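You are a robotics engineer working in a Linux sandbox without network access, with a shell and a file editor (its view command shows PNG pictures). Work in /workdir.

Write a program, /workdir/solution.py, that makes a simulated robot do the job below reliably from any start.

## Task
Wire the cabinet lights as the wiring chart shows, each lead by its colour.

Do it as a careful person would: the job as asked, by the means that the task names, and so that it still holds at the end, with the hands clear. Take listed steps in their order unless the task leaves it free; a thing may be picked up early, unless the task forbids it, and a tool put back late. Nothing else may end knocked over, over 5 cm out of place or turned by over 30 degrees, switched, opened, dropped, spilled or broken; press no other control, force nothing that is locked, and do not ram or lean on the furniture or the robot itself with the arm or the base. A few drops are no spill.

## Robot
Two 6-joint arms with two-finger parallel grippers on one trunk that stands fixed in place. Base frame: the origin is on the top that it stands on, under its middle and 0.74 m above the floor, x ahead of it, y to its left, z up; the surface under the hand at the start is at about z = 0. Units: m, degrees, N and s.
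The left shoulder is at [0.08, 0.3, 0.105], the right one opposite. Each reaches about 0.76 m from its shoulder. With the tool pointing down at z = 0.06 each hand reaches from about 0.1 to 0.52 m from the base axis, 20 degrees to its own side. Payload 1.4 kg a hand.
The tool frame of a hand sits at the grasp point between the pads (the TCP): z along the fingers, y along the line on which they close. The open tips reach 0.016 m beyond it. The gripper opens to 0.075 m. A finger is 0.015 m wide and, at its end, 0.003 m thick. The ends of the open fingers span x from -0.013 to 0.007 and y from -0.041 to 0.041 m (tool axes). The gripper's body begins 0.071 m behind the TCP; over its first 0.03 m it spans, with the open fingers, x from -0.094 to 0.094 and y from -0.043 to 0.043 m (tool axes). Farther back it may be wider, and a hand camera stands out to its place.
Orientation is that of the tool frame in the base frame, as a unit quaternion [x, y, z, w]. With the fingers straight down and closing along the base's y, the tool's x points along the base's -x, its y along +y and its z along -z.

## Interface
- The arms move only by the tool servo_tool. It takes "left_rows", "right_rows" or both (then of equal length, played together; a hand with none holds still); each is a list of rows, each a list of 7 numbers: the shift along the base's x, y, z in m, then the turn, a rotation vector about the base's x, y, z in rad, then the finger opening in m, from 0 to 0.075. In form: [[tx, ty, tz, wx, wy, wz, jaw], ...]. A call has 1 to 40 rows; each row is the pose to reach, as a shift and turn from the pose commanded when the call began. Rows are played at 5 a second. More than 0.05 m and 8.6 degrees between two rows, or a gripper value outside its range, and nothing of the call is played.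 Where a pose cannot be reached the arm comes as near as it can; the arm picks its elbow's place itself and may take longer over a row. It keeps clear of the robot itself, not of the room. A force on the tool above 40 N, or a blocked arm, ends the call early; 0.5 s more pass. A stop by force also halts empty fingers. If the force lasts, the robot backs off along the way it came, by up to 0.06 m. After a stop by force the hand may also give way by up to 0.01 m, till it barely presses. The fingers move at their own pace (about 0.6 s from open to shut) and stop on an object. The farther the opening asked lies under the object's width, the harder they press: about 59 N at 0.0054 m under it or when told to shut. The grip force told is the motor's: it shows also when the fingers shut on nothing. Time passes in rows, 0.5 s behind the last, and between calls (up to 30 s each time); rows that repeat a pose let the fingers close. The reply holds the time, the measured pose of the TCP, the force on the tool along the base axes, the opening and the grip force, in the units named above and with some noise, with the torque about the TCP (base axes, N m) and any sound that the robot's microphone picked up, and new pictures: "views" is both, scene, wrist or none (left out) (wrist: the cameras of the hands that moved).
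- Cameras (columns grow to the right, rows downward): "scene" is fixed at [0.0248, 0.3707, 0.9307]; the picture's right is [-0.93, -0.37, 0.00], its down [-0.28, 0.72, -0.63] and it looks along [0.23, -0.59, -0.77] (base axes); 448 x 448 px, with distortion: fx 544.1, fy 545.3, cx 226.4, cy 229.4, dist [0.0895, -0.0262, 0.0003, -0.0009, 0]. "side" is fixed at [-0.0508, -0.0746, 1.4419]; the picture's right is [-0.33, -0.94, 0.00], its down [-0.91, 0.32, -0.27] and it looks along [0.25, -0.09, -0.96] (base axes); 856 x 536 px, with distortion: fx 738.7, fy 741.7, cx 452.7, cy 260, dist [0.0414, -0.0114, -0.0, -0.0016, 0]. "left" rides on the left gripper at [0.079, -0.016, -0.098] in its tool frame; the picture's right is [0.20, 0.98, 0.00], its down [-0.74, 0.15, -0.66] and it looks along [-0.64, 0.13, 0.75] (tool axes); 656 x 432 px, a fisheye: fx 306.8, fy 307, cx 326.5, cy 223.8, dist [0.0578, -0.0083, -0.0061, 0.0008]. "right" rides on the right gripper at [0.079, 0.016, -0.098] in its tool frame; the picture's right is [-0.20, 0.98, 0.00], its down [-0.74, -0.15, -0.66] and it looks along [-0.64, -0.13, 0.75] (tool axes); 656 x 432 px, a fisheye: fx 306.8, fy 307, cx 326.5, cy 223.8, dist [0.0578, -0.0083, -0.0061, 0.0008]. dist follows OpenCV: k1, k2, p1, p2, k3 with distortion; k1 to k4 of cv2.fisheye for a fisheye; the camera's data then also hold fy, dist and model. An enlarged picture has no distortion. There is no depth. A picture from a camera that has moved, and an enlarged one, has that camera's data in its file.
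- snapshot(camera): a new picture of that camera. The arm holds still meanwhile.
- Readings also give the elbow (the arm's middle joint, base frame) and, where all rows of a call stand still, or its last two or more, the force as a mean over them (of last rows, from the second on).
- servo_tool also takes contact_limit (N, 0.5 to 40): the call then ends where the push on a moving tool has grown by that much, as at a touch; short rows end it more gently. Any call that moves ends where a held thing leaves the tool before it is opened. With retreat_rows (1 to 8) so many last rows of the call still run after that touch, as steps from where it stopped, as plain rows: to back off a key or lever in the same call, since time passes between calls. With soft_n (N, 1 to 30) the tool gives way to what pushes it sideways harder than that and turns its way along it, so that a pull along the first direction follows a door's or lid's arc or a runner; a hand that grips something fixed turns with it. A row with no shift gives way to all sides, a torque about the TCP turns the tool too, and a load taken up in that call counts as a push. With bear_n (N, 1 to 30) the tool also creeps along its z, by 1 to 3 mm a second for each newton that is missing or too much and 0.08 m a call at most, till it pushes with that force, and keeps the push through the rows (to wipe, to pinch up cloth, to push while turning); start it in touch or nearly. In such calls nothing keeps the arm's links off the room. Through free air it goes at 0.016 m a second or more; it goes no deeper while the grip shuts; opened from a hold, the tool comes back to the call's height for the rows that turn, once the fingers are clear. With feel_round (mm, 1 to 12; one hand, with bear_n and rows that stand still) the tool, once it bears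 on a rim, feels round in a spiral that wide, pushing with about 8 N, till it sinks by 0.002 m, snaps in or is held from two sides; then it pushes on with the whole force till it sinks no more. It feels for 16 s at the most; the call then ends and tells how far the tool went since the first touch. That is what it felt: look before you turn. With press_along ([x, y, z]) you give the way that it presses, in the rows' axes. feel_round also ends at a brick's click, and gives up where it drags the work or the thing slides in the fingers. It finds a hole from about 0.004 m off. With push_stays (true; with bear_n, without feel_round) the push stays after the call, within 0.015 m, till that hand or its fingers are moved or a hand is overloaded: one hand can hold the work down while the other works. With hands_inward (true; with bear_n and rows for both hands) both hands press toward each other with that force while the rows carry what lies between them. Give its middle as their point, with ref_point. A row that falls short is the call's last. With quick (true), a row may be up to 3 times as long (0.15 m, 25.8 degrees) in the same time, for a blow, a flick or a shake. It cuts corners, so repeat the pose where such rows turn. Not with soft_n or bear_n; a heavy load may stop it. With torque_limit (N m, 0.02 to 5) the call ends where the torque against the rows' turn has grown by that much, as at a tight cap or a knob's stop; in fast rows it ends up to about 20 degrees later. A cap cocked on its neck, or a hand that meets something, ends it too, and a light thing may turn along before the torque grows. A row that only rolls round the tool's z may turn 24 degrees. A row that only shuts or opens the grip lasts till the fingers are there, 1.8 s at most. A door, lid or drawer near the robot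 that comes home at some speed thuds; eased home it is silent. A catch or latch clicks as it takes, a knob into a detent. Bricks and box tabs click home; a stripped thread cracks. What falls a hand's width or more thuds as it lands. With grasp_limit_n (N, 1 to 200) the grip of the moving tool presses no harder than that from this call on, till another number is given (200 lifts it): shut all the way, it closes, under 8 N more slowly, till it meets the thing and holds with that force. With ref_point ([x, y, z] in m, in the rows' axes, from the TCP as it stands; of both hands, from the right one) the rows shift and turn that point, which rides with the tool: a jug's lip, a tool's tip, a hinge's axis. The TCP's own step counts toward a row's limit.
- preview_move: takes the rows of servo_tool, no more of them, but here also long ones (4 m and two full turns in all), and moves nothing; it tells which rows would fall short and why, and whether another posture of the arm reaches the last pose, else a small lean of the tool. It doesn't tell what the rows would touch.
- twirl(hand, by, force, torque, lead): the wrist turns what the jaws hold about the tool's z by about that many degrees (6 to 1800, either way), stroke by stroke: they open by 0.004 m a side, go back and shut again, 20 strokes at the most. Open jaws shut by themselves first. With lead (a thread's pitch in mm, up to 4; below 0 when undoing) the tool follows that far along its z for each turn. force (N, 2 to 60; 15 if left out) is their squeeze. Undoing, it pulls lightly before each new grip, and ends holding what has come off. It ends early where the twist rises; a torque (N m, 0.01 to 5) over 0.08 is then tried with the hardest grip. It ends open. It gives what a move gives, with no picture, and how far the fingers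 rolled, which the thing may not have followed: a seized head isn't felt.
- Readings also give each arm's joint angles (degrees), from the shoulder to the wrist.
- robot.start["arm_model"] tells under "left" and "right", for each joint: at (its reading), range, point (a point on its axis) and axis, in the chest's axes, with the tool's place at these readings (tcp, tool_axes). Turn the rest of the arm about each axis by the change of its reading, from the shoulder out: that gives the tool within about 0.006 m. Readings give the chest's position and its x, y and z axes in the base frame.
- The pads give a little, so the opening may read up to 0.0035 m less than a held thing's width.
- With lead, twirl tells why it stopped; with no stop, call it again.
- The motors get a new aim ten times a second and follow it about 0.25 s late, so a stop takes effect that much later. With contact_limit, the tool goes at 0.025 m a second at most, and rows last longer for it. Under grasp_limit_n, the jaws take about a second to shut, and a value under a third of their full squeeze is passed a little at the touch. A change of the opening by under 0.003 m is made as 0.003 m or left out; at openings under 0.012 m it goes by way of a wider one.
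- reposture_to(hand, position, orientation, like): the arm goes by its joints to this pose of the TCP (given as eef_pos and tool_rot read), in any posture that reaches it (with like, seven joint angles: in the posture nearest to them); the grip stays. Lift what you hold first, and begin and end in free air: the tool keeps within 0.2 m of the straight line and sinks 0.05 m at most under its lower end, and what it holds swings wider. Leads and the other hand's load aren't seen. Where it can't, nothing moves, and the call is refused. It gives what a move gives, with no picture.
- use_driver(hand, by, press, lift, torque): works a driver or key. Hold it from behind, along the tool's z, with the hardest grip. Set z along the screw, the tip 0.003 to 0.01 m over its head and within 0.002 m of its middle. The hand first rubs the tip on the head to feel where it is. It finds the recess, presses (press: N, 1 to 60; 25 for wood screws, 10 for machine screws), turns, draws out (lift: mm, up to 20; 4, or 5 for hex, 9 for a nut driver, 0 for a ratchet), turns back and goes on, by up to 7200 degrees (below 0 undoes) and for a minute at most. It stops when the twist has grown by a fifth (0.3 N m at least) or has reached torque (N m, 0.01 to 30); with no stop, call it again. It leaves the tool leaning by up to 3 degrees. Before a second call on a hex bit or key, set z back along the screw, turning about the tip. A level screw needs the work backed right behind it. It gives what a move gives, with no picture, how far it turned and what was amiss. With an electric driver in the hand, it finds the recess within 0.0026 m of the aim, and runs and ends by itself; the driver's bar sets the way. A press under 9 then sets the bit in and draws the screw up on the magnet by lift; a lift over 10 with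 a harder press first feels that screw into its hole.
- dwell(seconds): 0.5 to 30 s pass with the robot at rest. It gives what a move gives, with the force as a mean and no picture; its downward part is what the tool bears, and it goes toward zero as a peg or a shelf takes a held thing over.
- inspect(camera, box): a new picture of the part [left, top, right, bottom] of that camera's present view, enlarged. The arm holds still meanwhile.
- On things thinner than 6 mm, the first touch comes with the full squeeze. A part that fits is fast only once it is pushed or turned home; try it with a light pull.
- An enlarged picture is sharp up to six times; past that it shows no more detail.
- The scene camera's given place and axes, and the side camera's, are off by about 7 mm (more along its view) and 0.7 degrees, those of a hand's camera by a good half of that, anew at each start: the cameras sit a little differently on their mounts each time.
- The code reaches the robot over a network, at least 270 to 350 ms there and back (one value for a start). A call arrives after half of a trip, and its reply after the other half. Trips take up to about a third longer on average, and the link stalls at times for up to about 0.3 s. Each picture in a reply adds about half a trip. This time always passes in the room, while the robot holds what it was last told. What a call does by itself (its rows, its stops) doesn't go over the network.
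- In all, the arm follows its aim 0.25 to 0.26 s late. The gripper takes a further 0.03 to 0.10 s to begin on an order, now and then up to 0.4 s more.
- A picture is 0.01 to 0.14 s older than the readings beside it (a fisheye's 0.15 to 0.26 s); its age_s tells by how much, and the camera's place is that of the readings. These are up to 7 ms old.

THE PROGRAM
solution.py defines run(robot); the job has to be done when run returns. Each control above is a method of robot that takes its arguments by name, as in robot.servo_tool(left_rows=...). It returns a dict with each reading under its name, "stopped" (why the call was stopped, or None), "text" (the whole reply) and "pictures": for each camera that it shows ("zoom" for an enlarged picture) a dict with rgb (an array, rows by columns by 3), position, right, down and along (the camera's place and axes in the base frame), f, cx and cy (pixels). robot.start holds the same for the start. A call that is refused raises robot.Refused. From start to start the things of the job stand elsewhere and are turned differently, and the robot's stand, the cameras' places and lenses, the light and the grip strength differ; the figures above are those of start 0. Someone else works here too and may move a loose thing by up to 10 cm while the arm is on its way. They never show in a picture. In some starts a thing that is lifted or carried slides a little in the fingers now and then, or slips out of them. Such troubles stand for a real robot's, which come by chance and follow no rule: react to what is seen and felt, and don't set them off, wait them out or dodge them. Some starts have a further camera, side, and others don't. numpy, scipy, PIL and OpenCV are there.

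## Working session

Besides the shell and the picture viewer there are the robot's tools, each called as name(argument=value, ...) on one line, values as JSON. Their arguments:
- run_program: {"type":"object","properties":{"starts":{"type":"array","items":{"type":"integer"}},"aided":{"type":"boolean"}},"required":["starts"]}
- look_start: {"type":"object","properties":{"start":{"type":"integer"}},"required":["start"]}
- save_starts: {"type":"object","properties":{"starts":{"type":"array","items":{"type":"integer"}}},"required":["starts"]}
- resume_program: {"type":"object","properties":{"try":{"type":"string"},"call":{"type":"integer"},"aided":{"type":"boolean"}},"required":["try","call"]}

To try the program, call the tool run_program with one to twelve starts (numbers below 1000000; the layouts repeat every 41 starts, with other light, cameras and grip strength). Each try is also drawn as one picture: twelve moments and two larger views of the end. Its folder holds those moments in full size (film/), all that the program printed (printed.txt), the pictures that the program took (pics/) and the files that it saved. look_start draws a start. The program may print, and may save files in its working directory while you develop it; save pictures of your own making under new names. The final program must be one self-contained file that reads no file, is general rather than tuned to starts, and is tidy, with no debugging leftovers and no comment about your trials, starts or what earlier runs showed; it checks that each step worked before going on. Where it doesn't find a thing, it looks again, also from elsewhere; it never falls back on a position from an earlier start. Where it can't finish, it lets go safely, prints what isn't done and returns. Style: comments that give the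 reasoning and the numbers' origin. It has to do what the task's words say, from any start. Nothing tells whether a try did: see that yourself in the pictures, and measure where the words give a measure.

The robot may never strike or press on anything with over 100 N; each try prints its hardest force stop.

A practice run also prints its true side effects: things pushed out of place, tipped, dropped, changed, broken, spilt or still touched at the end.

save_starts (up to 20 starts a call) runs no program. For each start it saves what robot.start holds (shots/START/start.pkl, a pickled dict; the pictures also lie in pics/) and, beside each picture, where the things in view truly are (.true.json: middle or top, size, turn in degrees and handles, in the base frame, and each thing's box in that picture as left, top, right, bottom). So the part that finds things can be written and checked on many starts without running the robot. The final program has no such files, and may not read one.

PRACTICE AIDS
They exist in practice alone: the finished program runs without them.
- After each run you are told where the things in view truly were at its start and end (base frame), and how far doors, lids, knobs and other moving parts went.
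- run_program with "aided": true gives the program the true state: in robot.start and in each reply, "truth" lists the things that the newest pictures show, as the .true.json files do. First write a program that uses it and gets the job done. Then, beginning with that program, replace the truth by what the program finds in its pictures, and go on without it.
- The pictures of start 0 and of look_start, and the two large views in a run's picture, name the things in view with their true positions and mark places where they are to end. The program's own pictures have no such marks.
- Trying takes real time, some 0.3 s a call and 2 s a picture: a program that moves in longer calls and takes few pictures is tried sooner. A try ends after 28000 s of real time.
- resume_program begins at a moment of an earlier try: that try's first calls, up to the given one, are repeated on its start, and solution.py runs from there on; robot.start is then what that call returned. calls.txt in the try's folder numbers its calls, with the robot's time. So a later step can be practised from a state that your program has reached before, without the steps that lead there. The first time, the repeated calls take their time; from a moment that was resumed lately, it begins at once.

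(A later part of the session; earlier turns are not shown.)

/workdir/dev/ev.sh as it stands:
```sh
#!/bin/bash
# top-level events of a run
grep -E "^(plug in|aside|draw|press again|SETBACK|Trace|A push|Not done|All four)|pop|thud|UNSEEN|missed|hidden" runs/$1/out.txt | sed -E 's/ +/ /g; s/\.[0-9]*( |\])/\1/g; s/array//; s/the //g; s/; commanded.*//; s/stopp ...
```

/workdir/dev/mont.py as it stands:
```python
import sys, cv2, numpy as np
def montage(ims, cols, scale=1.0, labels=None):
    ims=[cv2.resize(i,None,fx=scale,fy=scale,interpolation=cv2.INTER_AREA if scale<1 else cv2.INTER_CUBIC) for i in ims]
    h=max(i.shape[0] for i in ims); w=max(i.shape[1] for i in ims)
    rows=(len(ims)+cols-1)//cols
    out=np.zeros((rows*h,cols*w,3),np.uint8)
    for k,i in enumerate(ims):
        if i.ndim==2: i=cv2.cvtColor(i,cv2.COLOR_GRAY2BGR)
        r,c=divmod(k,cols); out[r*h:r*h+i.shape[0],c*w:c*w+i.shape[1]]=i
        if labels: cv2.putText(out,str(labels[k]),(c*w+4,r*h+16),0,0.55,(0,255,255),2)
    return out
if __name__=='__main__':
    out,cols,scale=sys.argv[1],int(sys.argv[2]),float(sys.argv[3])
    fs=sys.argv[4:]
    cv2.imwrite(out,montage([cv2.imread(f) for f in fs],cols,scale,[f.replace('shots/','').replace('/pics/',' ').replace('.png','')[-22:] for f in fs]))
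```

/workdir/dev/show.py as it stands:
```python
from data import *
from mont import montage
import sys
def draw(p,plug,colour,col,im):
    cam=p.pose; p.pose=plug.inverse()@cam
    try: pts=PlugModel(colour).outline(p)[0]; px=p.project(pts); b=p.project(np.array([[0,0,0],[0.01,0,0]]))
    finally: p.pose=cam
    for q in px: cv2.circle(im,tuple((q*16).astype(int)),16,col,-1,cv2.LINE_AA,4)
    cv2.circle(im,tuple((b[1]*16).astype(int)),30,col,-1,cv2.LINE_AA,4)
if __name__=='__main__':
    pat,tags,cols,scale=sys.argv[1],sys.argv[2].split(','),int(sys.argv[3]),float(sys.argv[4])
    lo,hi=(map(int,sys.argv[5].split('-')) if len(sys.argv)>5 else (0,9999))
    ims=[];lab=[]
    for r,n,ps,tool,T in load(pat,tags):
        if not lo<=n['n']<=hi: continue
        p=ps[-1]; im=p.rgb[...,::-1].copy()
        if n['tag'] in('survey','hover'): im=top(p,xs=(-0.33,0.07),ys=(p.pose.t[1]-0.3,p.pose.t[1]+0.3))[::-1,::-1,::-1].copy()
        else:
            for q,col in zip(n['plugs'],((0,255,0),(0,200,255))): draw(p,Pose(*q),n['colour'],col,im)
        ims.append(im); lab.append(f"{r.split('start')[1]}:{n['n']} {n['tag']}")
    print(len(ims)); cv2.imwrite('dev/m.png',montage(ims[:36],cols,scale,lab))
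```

run_program(starts=[33,37,38,39,9,45,62,69,59], aided=true)

```text
start 33: the program ran to its end; ended at 930 s after 554 calls; force stops 0; side effects: none; picture: runs/030_start33/film.png
truly, at the start (base frame, m): grey lead middle [0.23, 0.081, 0.004]; grey plug middle [0.329, 0.127, 0.007], turned -89.0 degrees; grey plug middle [0.333, 0.038, 0.006], turned -89.0 degrees; black lead middle [0.302, 0.303, 0.002]; black plug middle [0.363, 0.397, 0.006], turned -59.0 degrees; black plug middle [0.414, 0.311, 0.006], turned -59.0 degrees; white lead middle [0.277, -0.215, 0.002]; white plug middle [0.389, -0.225, 0.006], turned -121.0 degrees; white plug middle [0.338, -0.31, 0.006], turned -121.0 degrees; red lead middle [0.272, 0.08, 0.003]; red plug middle [0.384, 0.084, 0.006], turned -115.0 degrees; red plug middle [0.343, -0.009, 0.006], turned -115.0 degrees; pine offcut middle [0.665, -0.44, 0.01], turned -87.0 degrees; pine offcut middle [0.66, 0.48, 0.01], turned -92.0 degrees; wiring chart middle [0.667, 0.013, 0.133], turned -92.0 degrees
truly, at the end (base frame, m): grey lead middle [0.347, 0.295, 0.016]; grey plug middle [0.426, 0.394, 0.03], turned -87.0 degrees; grey plug middle [0.426, 0.284, 0.03], turned -87.0 degrees; black lead middle [0.327, 0.152, 0.016]; black plug middle [0.427, 0.205, 0.03], turned -89.0 degrees; black plug middle [0.427, 0.106, 0.03], turned -89.0 degrees; white lead middle [0.327, 0.007, 0.015]; white plug middle [0.427, 0.054, 0.03], turned -91.0 degrees; white plug middle [0.427, -0.04, 0.03], turned -90.0 degrees; red lead middle [0.411, -0.208, 0.014]; red plug middle [0.427, -0.315, 0.03], turned -89.0 degrees; red plug middle [0.427, -0.18, 0.03], turned -90.0 degrees; pine offcut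 middle [0.665, -0.44, 0.01], turned -87.0 degrees; pine offcut middle [0.66, 0.48, 0.01], turned -92.0 degrees
done 8 calls 554 setbacks 4
real 2264 cpu 69 MB 369

start 37: the program ran to its end; ended at 735 s after 439 calls; force stops 0; side effects: none; picture: runs/030_start37/film.png
truly, at the start (base frame, m): grey lead middle [0.263, 0.087, 0.002]; grey plug middle [0.363, 0.138, 0.006], turned -90.0 degrees; grey plug middle [0.364, 0.038, 0.006], turned -90.0 degrees; black lead middle [0.306, 0.291, 0.002]; black plug middle [0.37, 0.385, 0.006], turned -60.0 degrees; black plug middle [0.419, 0.298, 0.006], turned -60.0 degrees; white lead middle [0.309, -0.286, 0.002]; white plug middle [0.419, -0.263, 0.006], turned -104.0 degrees; white plug middle [0.394, -0.359, 0.006], turned -104.0 degrees; red lead middle [0.239, -0.119, 0.002]; red plug middle [0.291, -0.019, 0.006], turned -54.0 degrees; red plug middle [0.35, -0.1, 0.006], turned -54.0 degrees; pine offcut middle [0.665, -0.44, 0.01], turned -87.0 degrees; pine offcut middle [0.66, 0.48, 0.01], turned -92.0 degrees; wiring chart middle [0.667, 0.031, 0.133], turned -90.0 degrees
truly, at the end (base frame, m): grey lead middle [0.327, 0.341, 0.016]; grey plug middle [0.427, 0.395, 0.031], turned -91.0 degrees; grey plug middle [0.427, 0.285, 0.03], turned -89.0 degrees; black lead middle [0.327, 0.153, 0.015]; black plug middle [0.427, 0.205, 0.03], turned -90.0 degrees; black plug middle [0.427, 0.106, 0.03], turned -89.0 degrees; white lead middle [0.327, 0.009, 0.015]; white plug middle [0.427, 0.054, 0.03], turned -90.0 degrees; white plug middle [0.427, -0.04, 0.031], turned -91.0 degrees; red lead middle [0.329, -0.249, 0.015]; red plug middle [0.427, -0.18, 0.03], turned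 -91.0 degrees; red plug middle [0.427, -0.315, 0.03], turned -90.0 degrees; pine offcut middle [0.665, -0.44, 0.01], turned -87.0 degrees; pine offcut middle [0.66, 0.48, 0.01], turned -92.0 degrees
done 8 calls 439 setbacks 0
real 1796 cpu 55 MB 363

start 38: the program ran to its end; ended at 697 s after 426 calls; force stops 0; side effects: none; picture: runs/030_start38/film.png
truly, at the start (base frame, m): grey lead middle [0.286, 0.036, 0.002]; grey plug middle [0.371, 0.112, 0.006], turned -74.0 degrees; grey plug middle [0.396, 0.016, 0.006], turned -76.0 degrees; black lead middle [0.171, 0.281, 0.002]; black plug middle [0.259, 0.351, 0.006], turned -78.0 degrees; black plug middle [0.281, 0.253, 0.006], turned -78.0 degrees; white lead middle [0.249, -0.302, 0.002]; white plug middle [0.311, -0.208, 0.006], turned -60.0 degrees; white plug middle [0.361, -0.295, 0.006], turned -60.0 degrees; red lead middle [0.194, -0.017, 0.004]; red plug middle [0.305, 0.008, 0.006], turned -101.0 degrees; red plug middle [0.28, -0.088, 0.006], turned -104.0 degrees; pine offcut middle [0.665, -0.44, 0.01], turned -87.0 degrees; pine offcut middle [0.66, 0.48, 0.01], turned -92.0 degrees; wiring chart middle [0.672, 0.019, 0.133], turned -94.0 degrees
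truly, at the end (base frame, m): grey lead middle [0.331, 0.326, 0.012]; grey plug middle [0.427, 0.395, 0.03], turned -90.0 degrees; grey plug middle [0.427, 0.285, 0.03], turned -89.0 degrees; black lead middle [0.327, 0.154, 0.015]; black plug middle [0.427, 0.205, 0.03], turned -89.0 degrees; black plug middle [0.427, 0.106, 0.03], turned -89.0 degrees; white lead middle [0.327, 0.009, 0.014]; white plug middle [0.427, 0.054, 0.03], turned -90.0 degrees; white plug middle [0.427, -0.04, 0.03], turned -90.0 degrees; red lead middle [0.329, -0.241, 0.015]; red plug middle [0.427, -0.18, 0.031], turned -91.0 degrees; red plug middle [0.427, -0.315, 0.03], turned -90.0 degrees; pine offcut middle [0.665, -0.44, 0.01], turned -87.0 degrees; pine offcut middle [0.66, 0.48, 0.01], turned -92.0 degrees
done 8 calls 426 setbacks 0
real 1703 cpu 51 MB 361

start 39: the program ran to its end; ended at 718 s after 436 calls; force stops 0; side effects: none; picture: runs/030_start39/film.png
truly, at the start (base frame, m): grey lead middle [0.253, -0.061, 0.003]; grey plug middle [0.363, -0.062, 0.006], turned -117.0 degrees; grey plug middle [0.323, -0.151, 0.006], turned -116.0 degrees; black lead middle [0.253, 0.039, 0.004]; black plug middle [0.348, 0.102, 0.006], turned -82.0 degrees; black plug middle [0.357, 0.006, 0.006], turned -81.0 degrees; white lead middle [0.266, -0.596, 0.002]; white plug middle [0.316, -0.495, 0.006], turned -52.0 degrees; white plug middle [0.377, -0.574, 0.006], turned -52.0 degrees; red lead middle [0.261, -0.231, 0.002]; red plug middle [0.373, -0.23, 0.006], turned -116.0 degrees; red plug middle [0.329, -0.32, 0.006], turned -116.0 degrees; wiring chart middle [0.657, -0.249, 0.133], turned -86.0 degrees; pine offcut middle [0.66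, 0.23, 0.01], turned -92.0 degrees
truly, at the end (base frame, m): grey lead middle [0.344, 0.051, 0.015]; grey plug middle [0.427, 0.144, 0.03], turned -88.0 degrees; grey plug middle [0.427, 0.035, 0.03], turned -89.0 degrees; black lead middle [0.333, -0.074, 0.014]; black plug middle [0.427, -0.045, 0.03], turned -91.0 degrees; black plug middle [0.427, -0.144, 0.03], turned -90.0 degrees; white lead middle [0.327, -0.242, 0.015]; white plug middle [0.427, -0.196, 0.03], turned -90.0 degrees; white plug middle [0.427, -0.29, 0.03], turned -90.0 degrees; red lead middle [0.329, -0.5, 0.014]; red plug middle [0.427, -0.43, 0.03], turned -90.0 degrees; red plug middle [0.427, -0.565, 0.03], turned -89.0 degrees; wiring chart middle [0.657, -0.249, 0.133], turned -86.0 degrees; pine offcut middle [0.66, 0.23, 0.01], turned -92.0 degrees
done 8 calls 436 setbacks 0
real 1816 cpu 53 MB 372

start 9: the program ran to its end; ended at 924 s after 569 calls; force stops 0; side effects: lt grey lead is still touched; picture: runs/030_start9/film.png
truly, at the start (base frame, m): grey lead middle [0.185, -0.033, 0.003]; grey plug middle [0.232, 0.07, 0.006], turned -50.0 degrees; grey plug middle [0.295, -0.007, 0.006], turned -50.0 degrees; black lead middle [0.171, 0.036, 0.002]; black plug middle [0.21, 0.141, 0.006], turned -47.0 degrees; black plug middle [0.278, 0.068, 0.006], turned -47.0 degrees; white lead middle [0.442, -0.366, 0.002]; white plug middle [0.443, -0.253, 0.006], turned -26.0 degrees; white plug middle [0.532, -0.298, 0.006], turned -27.0 degrees; red lead middle [0.302, -0.223, 0.002]; red plug middle [0.35, -0.121, 0.006], turned -52.0 degrees; red plug middle [0.412, -0.2, 0.006], turned -52.0 degrees; pine offcut middle [0.233, 0.488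, 0.01], turned -47.0 degrees; wiring chart middle [0.568, 0.147, 0.133], turned -48.0 degrees
truly, at the end (base frame, m): grey lead middle [0.11, 0.143, 0.015]; grey plug middle [0.129, 0.263, 0.03], turned -43.0 degrees; grey plug middle [0.206, 0.185, 0.03], turned -45.0 degrees; black lead middle [0.229, 0.022, 0.014]; black plug middle [0.263, 0.129, 0.029], turned -46.0 degrees; black plug middle [0.333, 0.058, 0.03], turned -43.0 degrees; white lead middle [0.333, -0.082, 0.014]; white plug middle [0.37, 0.021, 0.029], turned -45.0 degrees; white plug middle [0.436, -0.045, 0.03], turned -44.0 degrees; red lead middle [0.515, -0.263, 0.013]; red plug middle [0.535, -0.144, 0.03], turned -45.0 degrees; red plug middle [0.63, -0.24, 0.029], turned -45.0 degrees; pine offcut middle [0.233, 0.488, 0.01], turned -47.0 degrees; wiring chart middle [0.568, 0.147, 0.133], turned -48.0 degrees
done 8 calls 569 setbacks 0
real 2853 cpu 84 MB 391

start 45: the program ran to its end; ended at 681 s after 416 calls; force stops 0; side effects: none; picture: runs/030_start45/film.png
truly, at the start (base frame, m): grey lead middle [0.289, 0.101, 0.002]; grey plug middle [0.381, 0.166, 0.006], turned -81.0 degrees; grey plug middle [0.396, 0.067, 0.006], turned -81.0 degrees; black lead middle [0.261, 0.282, 0.002]; black plug middle [0.372, 0.301, 0.006], turned -107.0 degrees; black plug middle [0.344, 0.205, 0.006], turned -107.0 degrees; white lead middle [0.176, -0.218, 0.002]; white plug middle [0.288, -0.207, 0.006], turned -111.0 degrees; white plug middle [0.252, -0.3, 0.006], turned -111.0 degrees; red lead middle [0.236, -0.087, 0.002]; red plug middle [0.328, -0.022, 0.006], turned -81.0 degrees; red plug middle [0.343, -0.121, 0.006], turned -81.0 degrees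; pine offcut middle [0.665, -0.44, 0.01], turned -87.0 degrees; pine offcut middle [0.66, 0.48, 0.01], turned -92.0 degrees; wiring chart middle [0.663, 0.017, 0.133], turned -87.0 degrees
truly, at the end (base frame, m): grey lead middle [0.327, 0.34, 0.016]; grey plug middle [0.426, 0.395, 0.031], turned -90.0 degrees; grey plug middle [0.427, 0.285, 0.03], turned -89.0 degrees; black lead middle [0.327, 0.153, 0.015]; black plug middle [0.427, 0.205, 0.03], turned -90.0 degrees; black plug middle [0.427, 0.106, 0.03], turned -90.0 degrees; white lead middle [0.327, 0.009, 0.015]; white plug middle [0.427, 0.054, 0.03], turned -90.0 degrees; white plug middle [0.427, -0.04, 0.03], turned -90.0 degrees; red lead middle [0.329, -0.249, 0.014]; red plug middle [0.427, -0.18, 0.03], turned -90.0 degrees; red plug middle [0.427, -0.315, 0.03], turned -90.0 degrees; pine offcut middle [0.665, -0.44, 0.01], turned -87.0 degrees; pine offcut middle [0.66, 0.48, 0.01], turned -92.0 degrees
done 8 calls 416 setbacks 1
real 1648 cpu 49 MB 329

start 62: the program ran to its end; ended at 777 s after 480 calls; force stops 0; side effects: none; picture: runs/030_start62/film.png
truly, at the start (base frame, m): grey lead middle [0.285, 0.155, 0.002]; grey plug middle [0.397, 0.152, 0.006], turned -118.0 degrees; grey plug middle [0.35, 0.064, 0.006], turned -118.0 degrees; black lead middle [0.195, 0.195, 0.003]; black plug middle [0.301, 0.236, 0.006], turned -95.0 degrees; black plug middle [0.291, 0.138, 0.007], turned -97.0 degrees; white lead middle [0.254, -0.349, 0.002]; white plug middle [0.331, -0.267, 0.006], turned -69.0 degrees; white plug middle [0.366, -0.36, 0.006], turned -69.0 degrees; red lead middle [0.278, -0.125, 0.002]; red plug middle [0.352, -0.04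, 0.006], turned -68.0 degrees; red plug middle [0.39, -0.133, 0.006], turned -68.0 degrees; pine offcut middle [0.665, -0.44, 0.01], turned -87.0 degrees; pine offcut middle [0.66, 0.48, 0.01], turned -92.0 degrees; wiring chart middle [0.659, 0.006, 0.133], turned -94.0 degrees
truly, at the end (base frame, m): grey lead middle [0.326, 0.339, 0.014]; grey plug middle [0.427, 0.395, 0.03], turned -90.0 degrees; grey plug middle [0.426, 0.286, 0.03], turned -93.0 degrees; black lead middle [0.329, 0.155, 0.017]; black plug middle [0.427, 0.106, 0.03], turned 90.0 degrees; black plug middle [0.427, 0.205, 0.03], turned 90.0 degrees; white lead middle [0.327, 0.009, 0.014]; white plug middle [0.427, 0.054, 0.029], turned -90.0 degrees; white plug middle [0.427, -0.04, 0.03], turned -90.0 degrees; red lead middle [0.329, -0.248, 0.014]; red plug middle [0.427, -0.18, 0.03], turned -91.0 degrees; red plug middle [0.427, -0.315, 0.03], turned -90.0 degrees; pine offcut middle [0.665, -0.44, 0.01], turned -87.0 degrees; pine offcut middle [0.66, 0.48, 0.01], turned -92.0 degrees
done 8 calls 480 setbacks 3
real 1901 cpu 56 MB 335

start 69: the program ran to its end; ended at 820 s after 478 calls; force stops 0; side effects: none; picture: runs/030_start69/film.png
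truly, at the start (base frame, m): grey lead middle [0.272, 0.19, 0.004]; grey plug middle [0.379, 0.232, 0.006], turned -94.0 degrees; grey plug middle [0.368, 0.132, 0.006], turned -95.0 degrees; black lead middle [0.226, 0.288, 0.002]; black plug middle [0.291, 0.38, 0.006], turned -61.0 degrees; black plug middle [0.339, 0.293, 0.006], turned -61.0 degrees; white lead middle [0.159, -0.149, 0.002]; white plug middle [0.272, -0.158, 0.006], turned -121.0 degrees; white plug middle [0.22, -0.244, 0.006], turned -121.0 degrees; red lead middle [0.296, 0.1, 0.002]; red plug middle [0.408, 0.086, 0.006], turned -124.0 degrees; red plug middle [0.352, 0.003, 0.006], turned -124.0 degrees; pine offcut middle [0.665, -0.44, 0.01], turned -87.0 degrees; pine offcut middle [0.66, 0.48, 0.01], turned -92.0 degrees; wiring chart middle [0.656, 0.022, 0.133], turned -86.0 degrees
truly, at the end (base frame, m): grey lead middle [0.328, 0.34, 0.015]; grey plug middle [0.427, 0.395, 0.03], turned -90.0 degrees; grey plug middle [0.427, 0.285, 0.03], turned -90.0 degrees; black lead middle [0.327, 0.15, 0.014]; black plug middle [0.427, 0.205, 0.03], turned -89.0 degrees; black plug middle [0.427, 0.106, 0.03], turned -89.0 degrees; white lead middle [0.327, 0.006, 0.015]; white plug middle [0.427, 0.054, 0.03], turned -89.0 degrees; white plug middle [0.427, -0.04, 0.031], turned -89.0 degrees; red lead middle [0.329, -0.248, 0.015]; red plug middle [0.427, -0.18, 0.03], turned -91.0 degrees; red plug middle [0.427, -0.315, 0.03], turned -90.0 degrees; pine offcut middle [0.665, -0.44, 0.01], turned -87.0 degrees; pine offcut middle [0.66, 0.48, 0.01], turned -92.0 degrees
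done 8 calls 478 setbacks 0
real 2014 cpu 59 MB 355

start 59: the program ran to its end; ended at 867 s after 524 calls; force stops 0; side effects: none; picture: runs/030_start59/film.png
truly, at the start (base frame, m): grey lead middle [0.233, 0.07, 0.002]; grey plug middle [0.324, 0.137, 0.006], turned -80.0 degrees; grey plug middle [0.341, 0.038, 0.006], turned -80.0 degrees; black lead middle [0.176, 0.248, 0.002]; black plug middle [0.262, 0.321, 0.006], turned -76.0 degrees; black plug middle [0.286, 0.224, 0.006], turned -76.0 degrees; white lead middle [0.182, -0.296, 0.002]; white plug middle [0.284, -0.248, 0.006], turned -91.0 degrees; white plug middle [0.283, -0.348, 0.006], turned -91.0 degrees; red lead middle [0.305, 0.035, 0.003]; red plug middle [0.415, 0.057, 0.006], turned -105.0 degrees; red plug middle [0.389, -0.04, 0.006], turned -105.0 degrees; pine offcut middle [0.665, -0.44, 0.01], turned -87.0 degrees; pine offcut middle [0.66, 0.48, 0.01], turned -92.0 degrees; wiring chart middle [0.647, 0.01, 0.133], turned -90.0 degrees
truly, at the end (base frame, m): grey lead middle [0.327, 0.338, 0.014]; grey plug middle [0.427, 0.395, 0.03], turned -90.0 degrees; grey plug middle [0.427, 0.285, 0.03], turned -90.0 degrees; black lead middle [0.327, 0.153, 0.015]; black plug middle [0.427, 0.205, 0.03], turned -90.0 degrees; black plug middle [0.427, 0.106, 0.03], turned -89.0 degrees; white lead middle [0.327, 0.007, 0.015]; white plug middle [0.427, 0.054, 0.03], turned -90.0 degrees; white plug middle [0.427, -0.04, 0.03], turned -90.0 degrees; red lead middle [0.329, -0.248, 0.014]; red plug middle [0.427, -0.18, 0.03], turned -91.0 degrees; red plug middle [0.427, -0.315, 0.03], turned -90.0 degrees; pine offcut middle [0.665, -0.44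, 0.01], turned -87.0 degrees; pine offcut middle [0.66, 0.48, 0.01], turned -92.0 degrees
done 8 calls 524 setbacks 1
real 2100 cpu 63 MB 339
```

```bash
cd /workdir && cat dev/t57.py && python dev/t57.py 030; for r in 33 9 62 59 45; do echo == $r; bash dev/ev.sh 030_start$r 130; done
```

```text
import re,glob,sys
for f in sorted(sum((glob.glob(f'runs/{b}_start*/out.txt') for b in sys.argv[1:]),[])):
    s=''
    for l in open(f):
        w=l.split()
        if l.startswith('aside'): 
            to=re.findall(r'\[(.*?)\]',l)[1].split()
            s+=f" a{w[2][0]}{'' if w[3]!='None' else '*'}{'B' if float(to[0])<-170 else 'F'}"
        if l.startswith('draw'): s+=f" d{w[2][0]}"
        if l.startswith('plug in'): s+=f" {w[3][0].upper()}"
        if l.startswith('SETBACK'): s+='!'
        if l.startswith('press again'): s+=' P'
    print(f.split('/')[1][-11:],s)
030_start33  abF abB G G! G! G! G W W ar*F R! R ar*F R db B B
030_start37  abF abF abB G G arB W W B B R R
030_start38  G G arB W W arB db B ab*F B R R
030_start39  arB arF W W abF abB G G B B R R
030_start45  abB G G arF W W! W B B R R
030_start59  G dg dg G arB W! W arF W R dr R B B
030_start62  G G arF W W db! R R ab*F! ab*F! db B db B
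030_start69  abB abB G G arF arB W W ab*F B db ab*F B R R
030_start9  arF W W ag*F ag*F ag*F ag*F G G B B R R
== 33
aside 37 black grey [-11 299] hold 2 0 left -0 to 0 [-37 225] -0 True
aside 54 black grey [-63 384] hold 2 0 left -0 to 0 [-187 284] -0 False
plug in 70 grey [-93 108] SPOT IN left 22 0 False
plug in 108 grey [-118 71] DRIVER A left 22 0 False
SETBACK 117 fingers did not shut on what they should.
plug in 130 grey [-112 76] DRIVER A left 22 0 False
SETBACK 139 fingers did not shut on what they should.
plug in 152 grey [-107 83] DRIVER A left 22 0 False
SETBACK 161 fingers did not shut on what they should.
plug in 174 grey [-103 88] DRIVER A left 22 0 False
plug in 219 white [ -37 -251] DIMMER OUT right 22 0 False
plug in 262 white [-123 -234] LONG BAR IN right 22 0 False
aside 295 red None [-80 96] hold 2 0 left -0 to 0 [-41 90 ] 50 False
plug in 315 red [-14 73] SHORT BAR IN right 22 0 True
SETBACK 328 red plug has moved in fingers.
plug in 353 red [ -86 -347] SHORT BAR IN right 22 0 False
aside 390 red None [-214 -68] hold 2 0 right -0 to 0 [-127 -140] -0 False
 UNSEEN 393 right 0 0.0
plug in 408 red [-149 -128] LONG BAR LINK right 22 0 False
draw 447 black [-68 243] crossed 12 hold 17 0 left to [-202 127 ] 0.0
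plug in 463 black [-139 182] DIMMER IN left 22 0 False
plug in 500 black [-184 307] DRIVER B left 22 0 False
All four leads are wired as chart shows.
== 9
 UNSEEN 21 left 0 0.0
 UNSEEN 26 right 0 1.2
aside 48 red white [-111 -54] hold 2 0 right -0 to 0 [ -97 -100] -0 False
plug in 66 white [-140 -206 ] DIMMER OUT right 22 0 False
plug in 156 white [-131 -242] LONG BAR IN right 22 0 False
aside 207 grey None [-60 166 ] hold 2 0 left -0 to 0 [-38 180] -25 False
aside 235 grey None [-36 181] hold 2 0 left -0 to 0 [-97 161] -0 True
aside 263 grey None [-95 161] hold 2 0 left -0 to 0 [-97 201] -0 False
aside 291 grey None [-99 202] hold 8 0 right -0 to 0 [-67 162] -0 False
 missed 302 [-1 -2 7] [-0 -0 -0] 2.4372115213907883
plug in 314 grey [-66 168 ] SPOT IN right 30 0 False
plug in 357 grey [-103 91] DRIVER A right 22 0 False
plug in 397 black [-23 121] DIMMER IN left 22 0 False
plug in 431 black [ -6 217] DRIVER B right 30 0 True
plug in 474 red [-124 -153] SHORT BAR IN right 36 0 False
plug in 515 red [-104 -104] LONG BAR LINK right 22 0 False
All four leads are wired as chart shows.
== 62
plug in 38 grey [-27 125 ] SPOT IN left 22 0 False
plug in 76 grey [-108 68] DRIVER A left 22 0 False
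aside 115 red white [-71 -53] hold 2 0 right -0 to 0 [ -37 -100] -0 False
plug in 132 white [ -94 -278] DIMMER OUT right 22 0 False
plug in 175 white [-114 -250] LONG BAR IN right 22 0 False
draw 213 black [-120 243] crossed 6 hold 13 0 left to [-214 329] 0.0
 missed 221 [-37 2 -2] [1 9 1 ] 9.375499986667377
SETBACK 222 left arm did not get there.
plug in 236 red [ -34 -145] SHORT BAR IN right 22 0 False
plug in 269 red [-46 -99] LONG BAR LINK right 22 0 False
aside 310 black None [-98 315 ] hold 10 0 left -0 to 0 [-67 225] -0 False
SETBACK 320 fingers did not shut on what they should.
aside 337 black None [-103 312] hold 10 0 left -0 to 0 [-37 125] -0 False
SETBACK 345 fingers did not shut on what they should.
draw 362 black [-103 312] crossed 12 hold 19 0 left to [-235 154] 50.0
plug in 378 black [-178 241] DIMMER IN left 22 0 False
draw 411 black [-141 316] crossed 8 hold 11 0 left to [-194 205] 25.0
plug in 427 black [-186 267] DRIVER B left 22 0 False
All four leads are wired as chart shows.
== 59
plug in 39 grey [-100 121] SPOT IN left 22 0 False
draw 76 grey [-111 63 ] crossed 8 hold 13 0 left to [-147 196] 0.0
draw 89 grey [-129 130] crossed 7 hold 10 0 left to [-168 283] 0.0
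plug in 105 grey [-159 233] DRIVER A left 22 0 True
aside 163 red white [-62 -35] hold 2 0 left -0 to 0 [-187 -120] -0 False
plug in 181 white [-140 -266 ] DIMMER OUT right 22 0 False
SETBACK 236 white plug has not stayed in DIMMER OUT.
plug in 249 white [-8 35] DIMMER OUT left 30 0 True
aside 288 red white [-80 61] hold 2 0 left -0 to 0 [-67 100] -0 False
plug in 305 white [-163 -230] LONG BAR IN right 22 0 False
plug in 341 red [-165 -117] SHORT BAR IN right 22 0 False
draw 378 red [-127 -27 ] crossed 8 hold 11 0 right to [-157 -151] 0.0
plug in 394 red [-149 -101] LONG BAR LINK right 22 0 False
plug in 433 black [-124 219] DIMMER IN left 22 0 False
plug in 470 black [-219 336] DRIVER B left 22 0 False
 UNSEEN 475 left 0 0.0
All four leads are wired as chart shows.
== 45
 UNSEEN 12 left 0 0.0
aside 38 black grey [-53 276] hold 2 0 left -0 to 0 [-187 264] -0 False
plug in 53 grey [-43 149] SPOT IN left 22 0 False
plug in 92 grey [-64 99] DRIVER A left 22 0 False
aside 130 red white [-96 -39 ] hold 2 0 right -0 to 0 [ -67 -100] -0 False
plug in 146 white [-137 -231] DIMMER OUT right 22 0 False
plug in 188 white [-177 -242] LONG BAR IN left 30 0 False
 missed 199 [-0 6 7] [ 0 -0 1] 5.3544374120910225
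SETBACK 202 white plug has moved in fingers.
plug in 214 white [-105 -70] LONG BAR IN right 22 0 False
plug in 249 black [-88 187] DIMMER IN left 22 0 False
plug in 287 black [-182 289] DRIVER B left 22 0 True
plug in 324 red [ -80 -138] SHORT BAR IN right 22 0 False
plug in 361 red [-72 -99] LONG BAR LINK right 22 0 False
All four leads are wired as chart shows.
```

View /workdir/runs/030_start9/film.png

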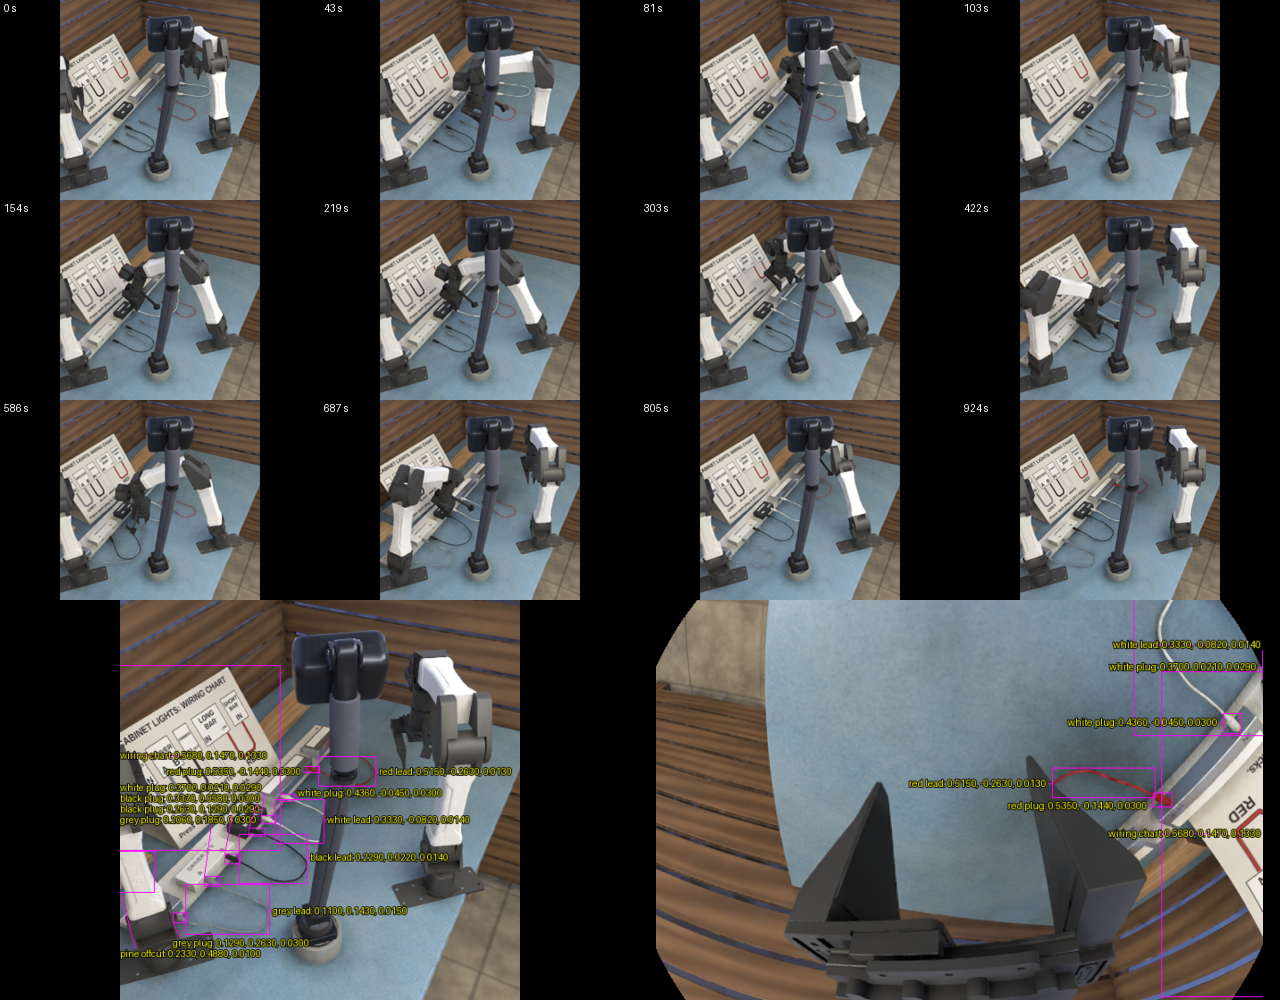

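```bash
cd /workdir && ls runs/030_start9/film runs/030_start9 | head -40; grep -n "SPOT IN" runs/030_start9/out.txt | cut -c1-150 | head; cat dev/t32.py | head -50
```

```text
runs/030_start9:
calls.txt
film
film.png
log.pkl
notes.pkl
out.txt
pics
printed.txt
solution.py

runs/030_start9/film:
00_0s.png
01_43s.png
02_81s.png
03_103s.png
04_154s.png
05_219s.png
06_303s.png
07_422s.png
08_586s.png
09_687s.png
10_805s.png
11_924s.png
185:plug in 314 grey [-66.2 168. ] SPOT IN right 30.0 0.028 False
208:  check 349 SPOT IN 0.62 [ 1.1 -0.   0.2] [0.  0.5 0.3] T(-5 -12 0.5; -44 91)
343:  check 552 SPOT IN 0.63 [ 0.2 -0.4  0.4] [-0.   1.2  1.7] T(-6 -12 0.5; -43 91)
from data import *
from mont import montage
from show import draw
import sys
# python dev/t32.py cols size run:lo-hi ...   every picture of the notes in these ranges
cols,size=int(sys.argv[1]),int(sys.argv[2]); ims=[];lab=[]
for a in sys.argv[3:]:
    run,rng=a.split(':')[:2]; tags=a.split(':')[2].split(',') if a.count(':')>1 else ['hover','low','held','near','check','survey','pinch']
    lo,hi=map(int,rng.split('-'))
    for r,n,ps,tool,T in load(run,tags):
        if not lo<=n['n']<=hi: continue
        p=ps[0 if 'wide' in tags else -1]; im=p.rgb[...,::-1].copy()
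        if p.fisheye and n['tag']=='hover':
            c=p.project(Pose(*n['plugs'][0])(PLUG_MIDDLE)); x0,y0=np.clip(c-80,0,[656-160,432-160]).astype(int)
            im=cv2.resize(im[y0:y0+160,x0:x0+160],None,fx=3,fy=3,interpolation=cv2.INTER_CUBIC); p.centre=(p.centre-[x0,y0]+0.5)*3-0.5; p.f=p.f*3; p.usable=cv2.resize(p.usable[y0:y0+160,x0:x0+160],None,fx=3,fy=3,interpolation=0)
        if n['tag'] in('survey','pinch') or (n['tag']=='check' and 'wide' in sys.argv[0:1]+tags): im=top(p,xs=(-0.33,0.07),ys=(p.pose.t[1]-0.25,p.pose.t[1]+0.25))[::-1,::-1,::-1].copy()
        else:
            for q,col in zip(n['plugs'],((0,255,0),(0,200,255))): draw(p,Pose(*q),n['colour'] if n['colour'] else 'red',col,im)
        s=size/max(im.shape[:2]); im=cv2.resize(im,None,fx=s,fy=s,interpolation=cv2.INTER_AREA)
        c=np.zeros((size,size,3),np.uint8); c[:im.shape[0],:im.shape[1]]=im[:size,:size]
        ims.append(c); lab.append(f"{r.split('start')[1]}:{n['n']} {n['tag']}")
print(len(ims)); cv2.imwrite('dev/m.png',montage(ims[:30],cols,1,lab))
```

```bash
cd /workdir && ls runs/030_start9/pics | grep -E "^(34[89]|55[0-4])" ; python - <<'EOF'
import cv2,glob,numpy as np
fs=sorted(glob.glob('/workdir/runs/030_start9/pics/55[01]_*.png'))
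a=cv2.imread('/workdir/runs/030_start9/film/11_924s.png'); print(a.shape,fs)
ims=[cv2.resize(a[a.shape[0]//2:,:a.shape[1]//2],(560,560),interpolation=cv2.INTER_CUBIC)]
b=cv2.imread(fs[0]); ims.append(cv2.resize(b,(int(b.shape[1]*560/b.shape[0]),560)))
cv2.imwrite('/workdir/dev/m.png',np.hstack(ims))
EOF
```

```text
349_left.json
349_left.png
553_right.json
553_right.png
(400, 640, 3) []Traceback (most recent call last):
  File "<stdin>", line 5, in <module>
IndexError: list index out of range
```

View /workdir/dev/m.png

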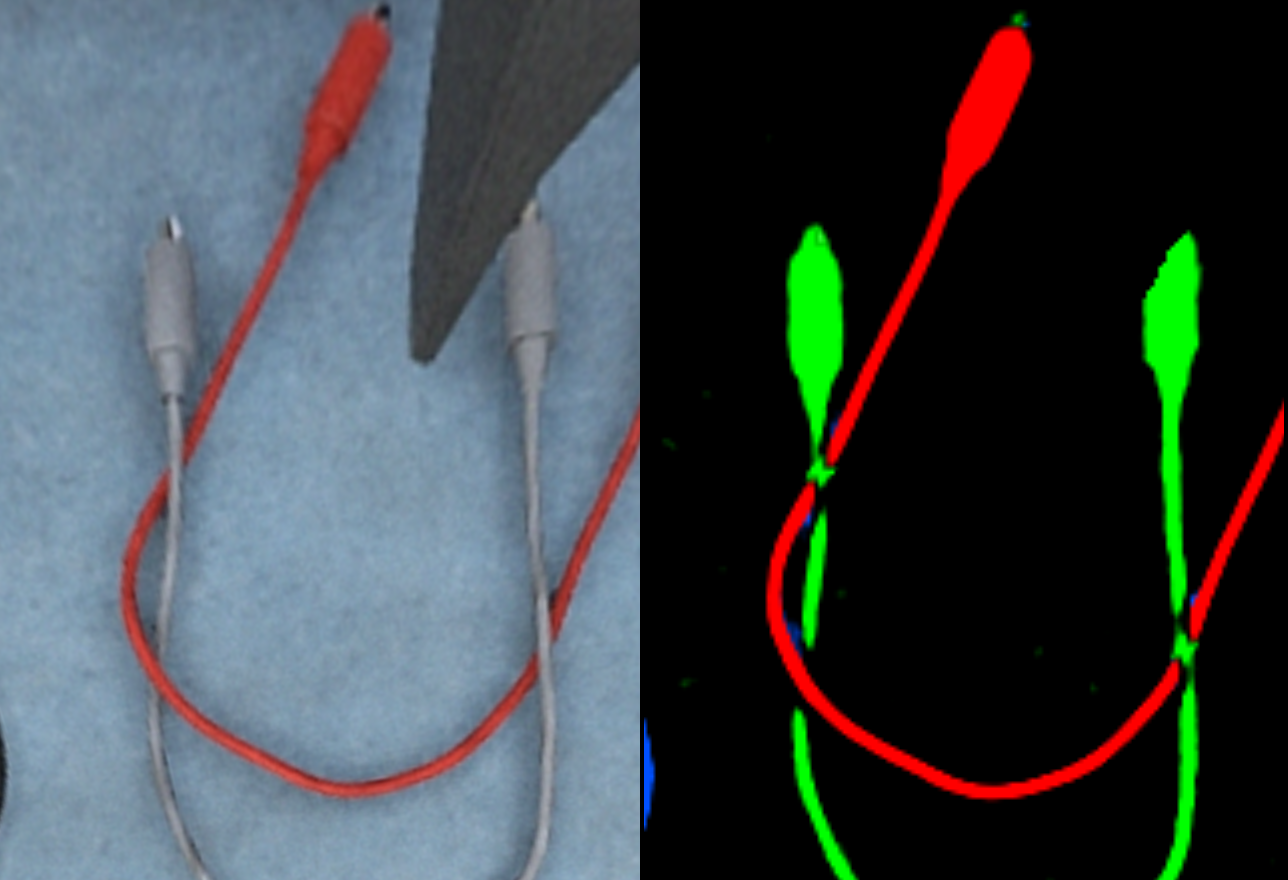

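```bash
cd /workdir && python - <<'EOF'
import cv2,glob,numpy as np
a=cv2.imread('/workdir/runs/030_start9/film/11_924s.png'); print(a.shape)
ims=[cv2.resize(a[200:400,120:320],(560,560),interpolation=cv2.INTER_CUBIC)]
b=cv2.imread('/workdir/runs/030_start9/pics/349_left.png'); ims.append(cv2.resize(b,(int(b.shape[1]*560/b.shape[0]),560)))
cv2.imwrite('/workdir/dev/m.png',np.hstack(ims))
EOF
ls runs/030_start9/pics | tail -30 | tr '\n' ' '
```

```text
(400, 640, 3)
591_right.json 591_right.png 598_right.json 598_right.png 599_zoom.json 599_zoom.png 604_left.json 604_left.png 605_zoom.json 605_zoom.png 606_zoom.json 606_zoom.png 609_left.json 609_left.png 610_zoom.json 610_zoom.png 611_zoom.json 611_zoom.png 615_right.json 615_right.png 616_zoom.json 616_zoom.png 617_zoom.json 617_zoom.png 620_right.json 620_right.png 621_zoom.json 621_zoom.png 622_zoom.json 622_zoom.png 
```

View /workdir/dev/m.png

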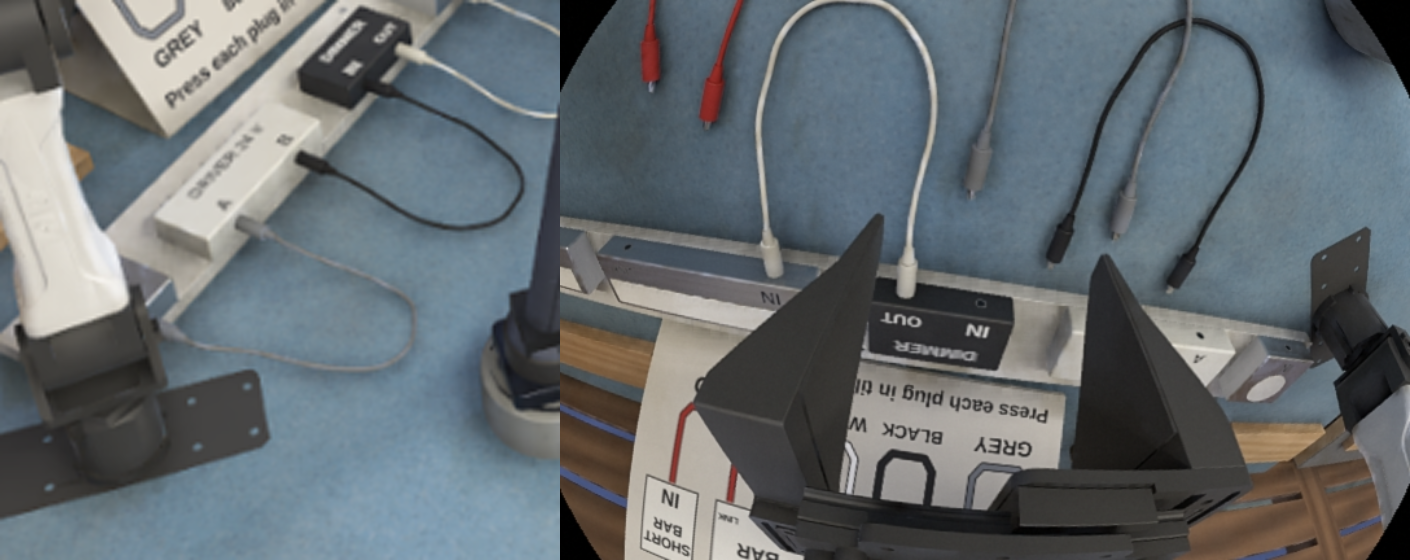

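```bash
cd /workdir && awk '/^plug in 181/,/^aside 288/' runs/030_start59/out.txt | grep -v glide | cut -c1-170 | head -90
```

```text
plug in 181 white [-140.7 -266. ] DIMMER OUT right 22.0 0.028 False
  hover 183 1.0 [-1.8 -0.4  0.3] -1.5
  low 185 0.91 [-0.5 -0.6  0.6] [-0.  -1.7  0.1]
  shut 0.0114
  squeezed 0.0108
  held 192 0.97 [ 3.5 -0.1  0.6] [3.5 0.1 0.3] [ 0.  -0.8 -0.5]
  mouth 200 [2.1 1.2 1.2]
  push 201 5 0.0 [ 4.6 -2.1 -0.2] [-0.2 -0.1 -0.2] T(-24 -5 -1.5; -91 89)
  push 202 11 0.0 [ 6.2 -3.7 -1.1] [-0.2 -0.  -0.4] T(-23 -5 -1.5; -91 90)
  load 203 [ 2.3 -1.8 -1.6] [-3.7  1.9 -0.5]
  relax 204 False [-8.6 -4.3 -1.7] T(-33 -10 -2.5; -92 91)
  held 206 0.97 [-0.2 -0.1  0.6] [-0.2 -0.   0.1] [ 0.  -1.1 -0.1]
  mouth 217 [2.3 0.4 0.8]
  push 218 5 0.0 [ 4.7 -0.9 -2.2] [ 0.  -0.1 -0.1] T(-23 -3 -1.5; -90 95)
  push 219 11 0.0 [ 9.5 -2.  -1.7] [-0.  -0.3 -0.5] T(-20 -3 -1.5; -90 95)
  load 220 [ 5.7  0.2 -0.6] [-3.5  2.2 -0.4]
  push 221 19 0.0 [14.  -4.4 -1.9] [ 0.3 -0.4 -0.6] T(-19 -3 -1.5; -90 95)
  push 222 24 0.0 [15.9 -5.7 -2.3] [ 0.2 -0.2 -0.7] T(-19 -3 -1.5; -90 95)
  push 223 28 0.0 [17.7 -6.7 -2.6] [ 0.4  0.1 -0.6] T(-18 -3 -1.5; -90 96)
  push 224 24 3.0 [17.3 -5.7 -2. ] [ 0.3  0.6 -0.5] T(-18 -3 -1.5; -90 96)
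  push 225 28 5.0 [17.9 -6.6 -1.6] [ 0.1  0.4 -0.7] T(-18 -3 -1.5; -90 96)
  push 226 24 -3.0 [16.8 -5.9 -3.3] [ 0.3  0.4 -0.4] T(-18 -3 -1.5; -90 97)
  push 227 28 -5.0 [18.2 -6.3 -3.7] [ 0.1  0.4 -0.6] T(-18 -3 -2.5; -90 98)
  relax 228 False [ 4.1  2.5 -1. ] T(-18 -2 -2.5; -91 99)
  relax 229 False [ 2.1 -1.  -2.7] T(-24 -4 -2.5; -90 94)
  check 236 DIMMER OUT 0.17 [-2.4  0.8 -0.2] [ 0.  -0.5 -2.6] 
SETBACK 236 Setback: the white plug has not stayed in DIMMER OUT.
  check 241 DIMMER OUT 0.18 [-1.9  0.2 -0.1] [-0.  -0.5 -1.4] 
  check 241 LONG BAR IN 0.05 [-2.  -0.1  0. ] [0.  0.3 0.7] 
  costs [('black', 0, False, 10.0), ('red', 1, True, 13.2), ('white', 0, False, 7.5)]
plugs 245 white [(1.0, -8.0, 35.0, 15), (0.98, -164.0, -229.0, -78)]
  clutter [0.0, 0.0]
plug in 249 white [-8.4 35.1] DIMMER OUT left 30.0 0.028 True
  hover 251 0.69 [-1.2  0.3  0.3] 1.2
  low 253 0.68 [ 0.  -0.1  0.4] [ 0.2 -0.8 -0.4]
  shut 0.0112
  squeezed 0.0108
  held 262 0.96 [0.3 0.1 0.3] [0.3 0.  0.3] [ 0.  -0.1  0.1]
  mouth 268 [1.2 0.1 0.1]
  push 269 5 0.0 [3.3 0.9 0.8] [ 0.1 -0.4  0.3] T(-23 -3 0.5; -89 90)
  push 270 11 0.0 [7.5 1.7 0.8] [ 0.3 -0.5  0.3] T(-20 -3 0.5; -89 91)
  load 271 [5.1 0.1 0.5] [-2.5 -1.5 -0.5]
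  text 272 heard: snap
  push 272 19 0.0 [14.6  3.5  1.1] [-0.5 -1.   0.8] T(-14 -3 0.5; -89 91)
  relax 273 True [ 9.7 -1.3  0.1] T(-14 -3 0.5; -90 90)
  check 279 DIMMER OUT 0.73 [ 1.1 -0.1  0.5] [ 0.  -0.4  0.1] T(-14 -3 0.5; -90 90)
  costs [('black', 0, False, 10.0), ('red', 1, True, 13.2), ('white', 0, False, 2.5)]
plugs 283 white [(1.0, -163.0, -230.0, -75)]
aside 288 red white [-80.9  61.6] hold 2 0.028 left -0.0 to 0 [-67. 100.] -0.0 False
```

```bash
cd /workdir && awk '/^plug in 66/,/^plug in 156/' runs/030_start9/out.txt | grep -v glide | cut -c1-170 | head -90
```

```text
plug in 66 white [-140.3 -206. ] DIMMER OUT right 22.0 0.028 False
  hover 68 1.0 [-3.3  0.1  0.3] 0.4
  low 70 1.0 [-0.3 -0.2  0.3] [ 0.3 -0.8  0.1]
  shut 0.0112
  squeezed 0.0106
  held 77 1.0 [-0.2 -0.1 -0.2] [-0.2  0.2 -0.2] [ 0.   0.  -0.6]
  mouth 85 [-0.4  0.5 -1. ]
  push 86 5 0.0 [ 0.9 -0.7  0.6] [ 0.2 -0.1 -0.1] T(-28 -12 -1.5; -45 86)
  push 87 11 0.0 [4.4 1.8 3.4] [ 0.4 -0.4  0.1] T(-25 -11 1.5; -44 89)
  load 88 [2.9 0.4 2.1] [-1.8 -1.7 -1.3]
  relax 89 False [-5.2 -1.4  2. ] T(-33 -13 -0.5; -44 90)
  held 91 1.0 [-0.2  0.  -0.4] [-0.2  0.1 -0.2] [ 0.   0.5 -0.1]
  mouth 99 [-0.3  1.  -1.7]
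  push 100 5 0.0 [ 0.3  1.1 -1.3] [0.  0.1 0.1] T(-27 -11 -2.5; -44 89)
  push 101 11 0.0 [ 1.7  0.7 -0.4] [ 0.2 -0.1 -0.1] T(-27 -11 -2.5; -44 89)
  load 102 [ 0.   0.2 -0.3] [-2.  -0.8 -1.1]
  relax 103 False [-5.2 -0.7 -2.6] T(-32 -11 -4.5; -44 90)
  held 105 1.0 [ 0.1 -0.  -0.1] [ 0.1 -0.  -0.1] [-0.  -0.1 -0.1]
  mouth 112 [-0.2  0.   0.8]
  push 113 5 0.0 [1.8 0.9 1.3] [ 0.3 -0.1  0.1] T(-26 -11 0.5; -44 91)
  push 114 11 0.0 [4.3 1.9 1.9] [ 0.3 -0.1  0.1] T(-25 -11 0.5; -44 91)
  load 115 [ 2.8  0.6 -0.2] [-2.  -1.6 -0.7]
  relax 116 False [-6.6 -0.7  0.4] T(-34 -13 -1.5; -45 92)
  held 118 1.0 [ 0.3 -0.   0.7] [ 0.3 -0.  -0. ] [-0.  -1.7  0. ]
  mouth 125 [ 1.1  0.9 -0. ]
  push 126 5 0.0 [2.3 0.8 0.3] [-0.  0. -0.] T(-26 -11 -0.5; -45 93)
  push 127 11 0.0 [4.3 0.8 0.8] [ 0.3 -0.3 -0.2] T(-24 -11 -0.5; -45 93)
  load 128 [ 3.  -0.4 -0. ] [-2.  -0.1 -1. ]
  relax 129 False [-7.6 -0.5 -0.5] T(-35 -11 -1.5; -45 93)
  held 131 1.0 [ 0.2 -0.2  1.4] [ 0.3 -0.1  0.1] [ 0.  -3.2 -0.3]
  mouth 136 [-0.3 -1.1  0.1]
  push 137 5 0.0 [2.5 0.6 1.4] [ 0.3 -0.1  0.2] T(-26 -11 0.5; -44 91)
  push 138 11 0.0 [5.  0.3 0.9] [ 0.3 -0.1  0.1] T(-24 -11 -0.5; -44 92)
  load 139 [3.5 1.3 0.2] [-1.9 -0.6 -0.6]
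  push 140 19 0.0 [9.  2.7 1. ] [ 0.4 -0.4  0.2] T(-22 -12 -0.5; -44 92)
  text 141 heard: snap
  push 141 24 0.0 [13.9  2.9  1.5] [ 0.6 -0.4  0.1] T(-18 -12 -0.5; -44 93)
  relax 142 True [10.  -0.8  0.6] T(-18 -12 -0.5; -45 93)
  check 149 DIMMER OUT 0.76 [ 0.2 -0.3  0.6] [0.  1.7 0.6] T(-18 -12 -0.5; -45 93)
  costs [('black', 2, False, 12.0), ('grey', 0, False, 8.8), ('red', 1, False, 11.0), ('white', 0, False, 1.3)]
plugs 153 white [(0.83, -131.0, -243.0, -69)]
  clutter [0.0, 0.0]
plug in 156 white [-131.3 -242.8] LONG BAR IN right 22.0 0.028 False
```

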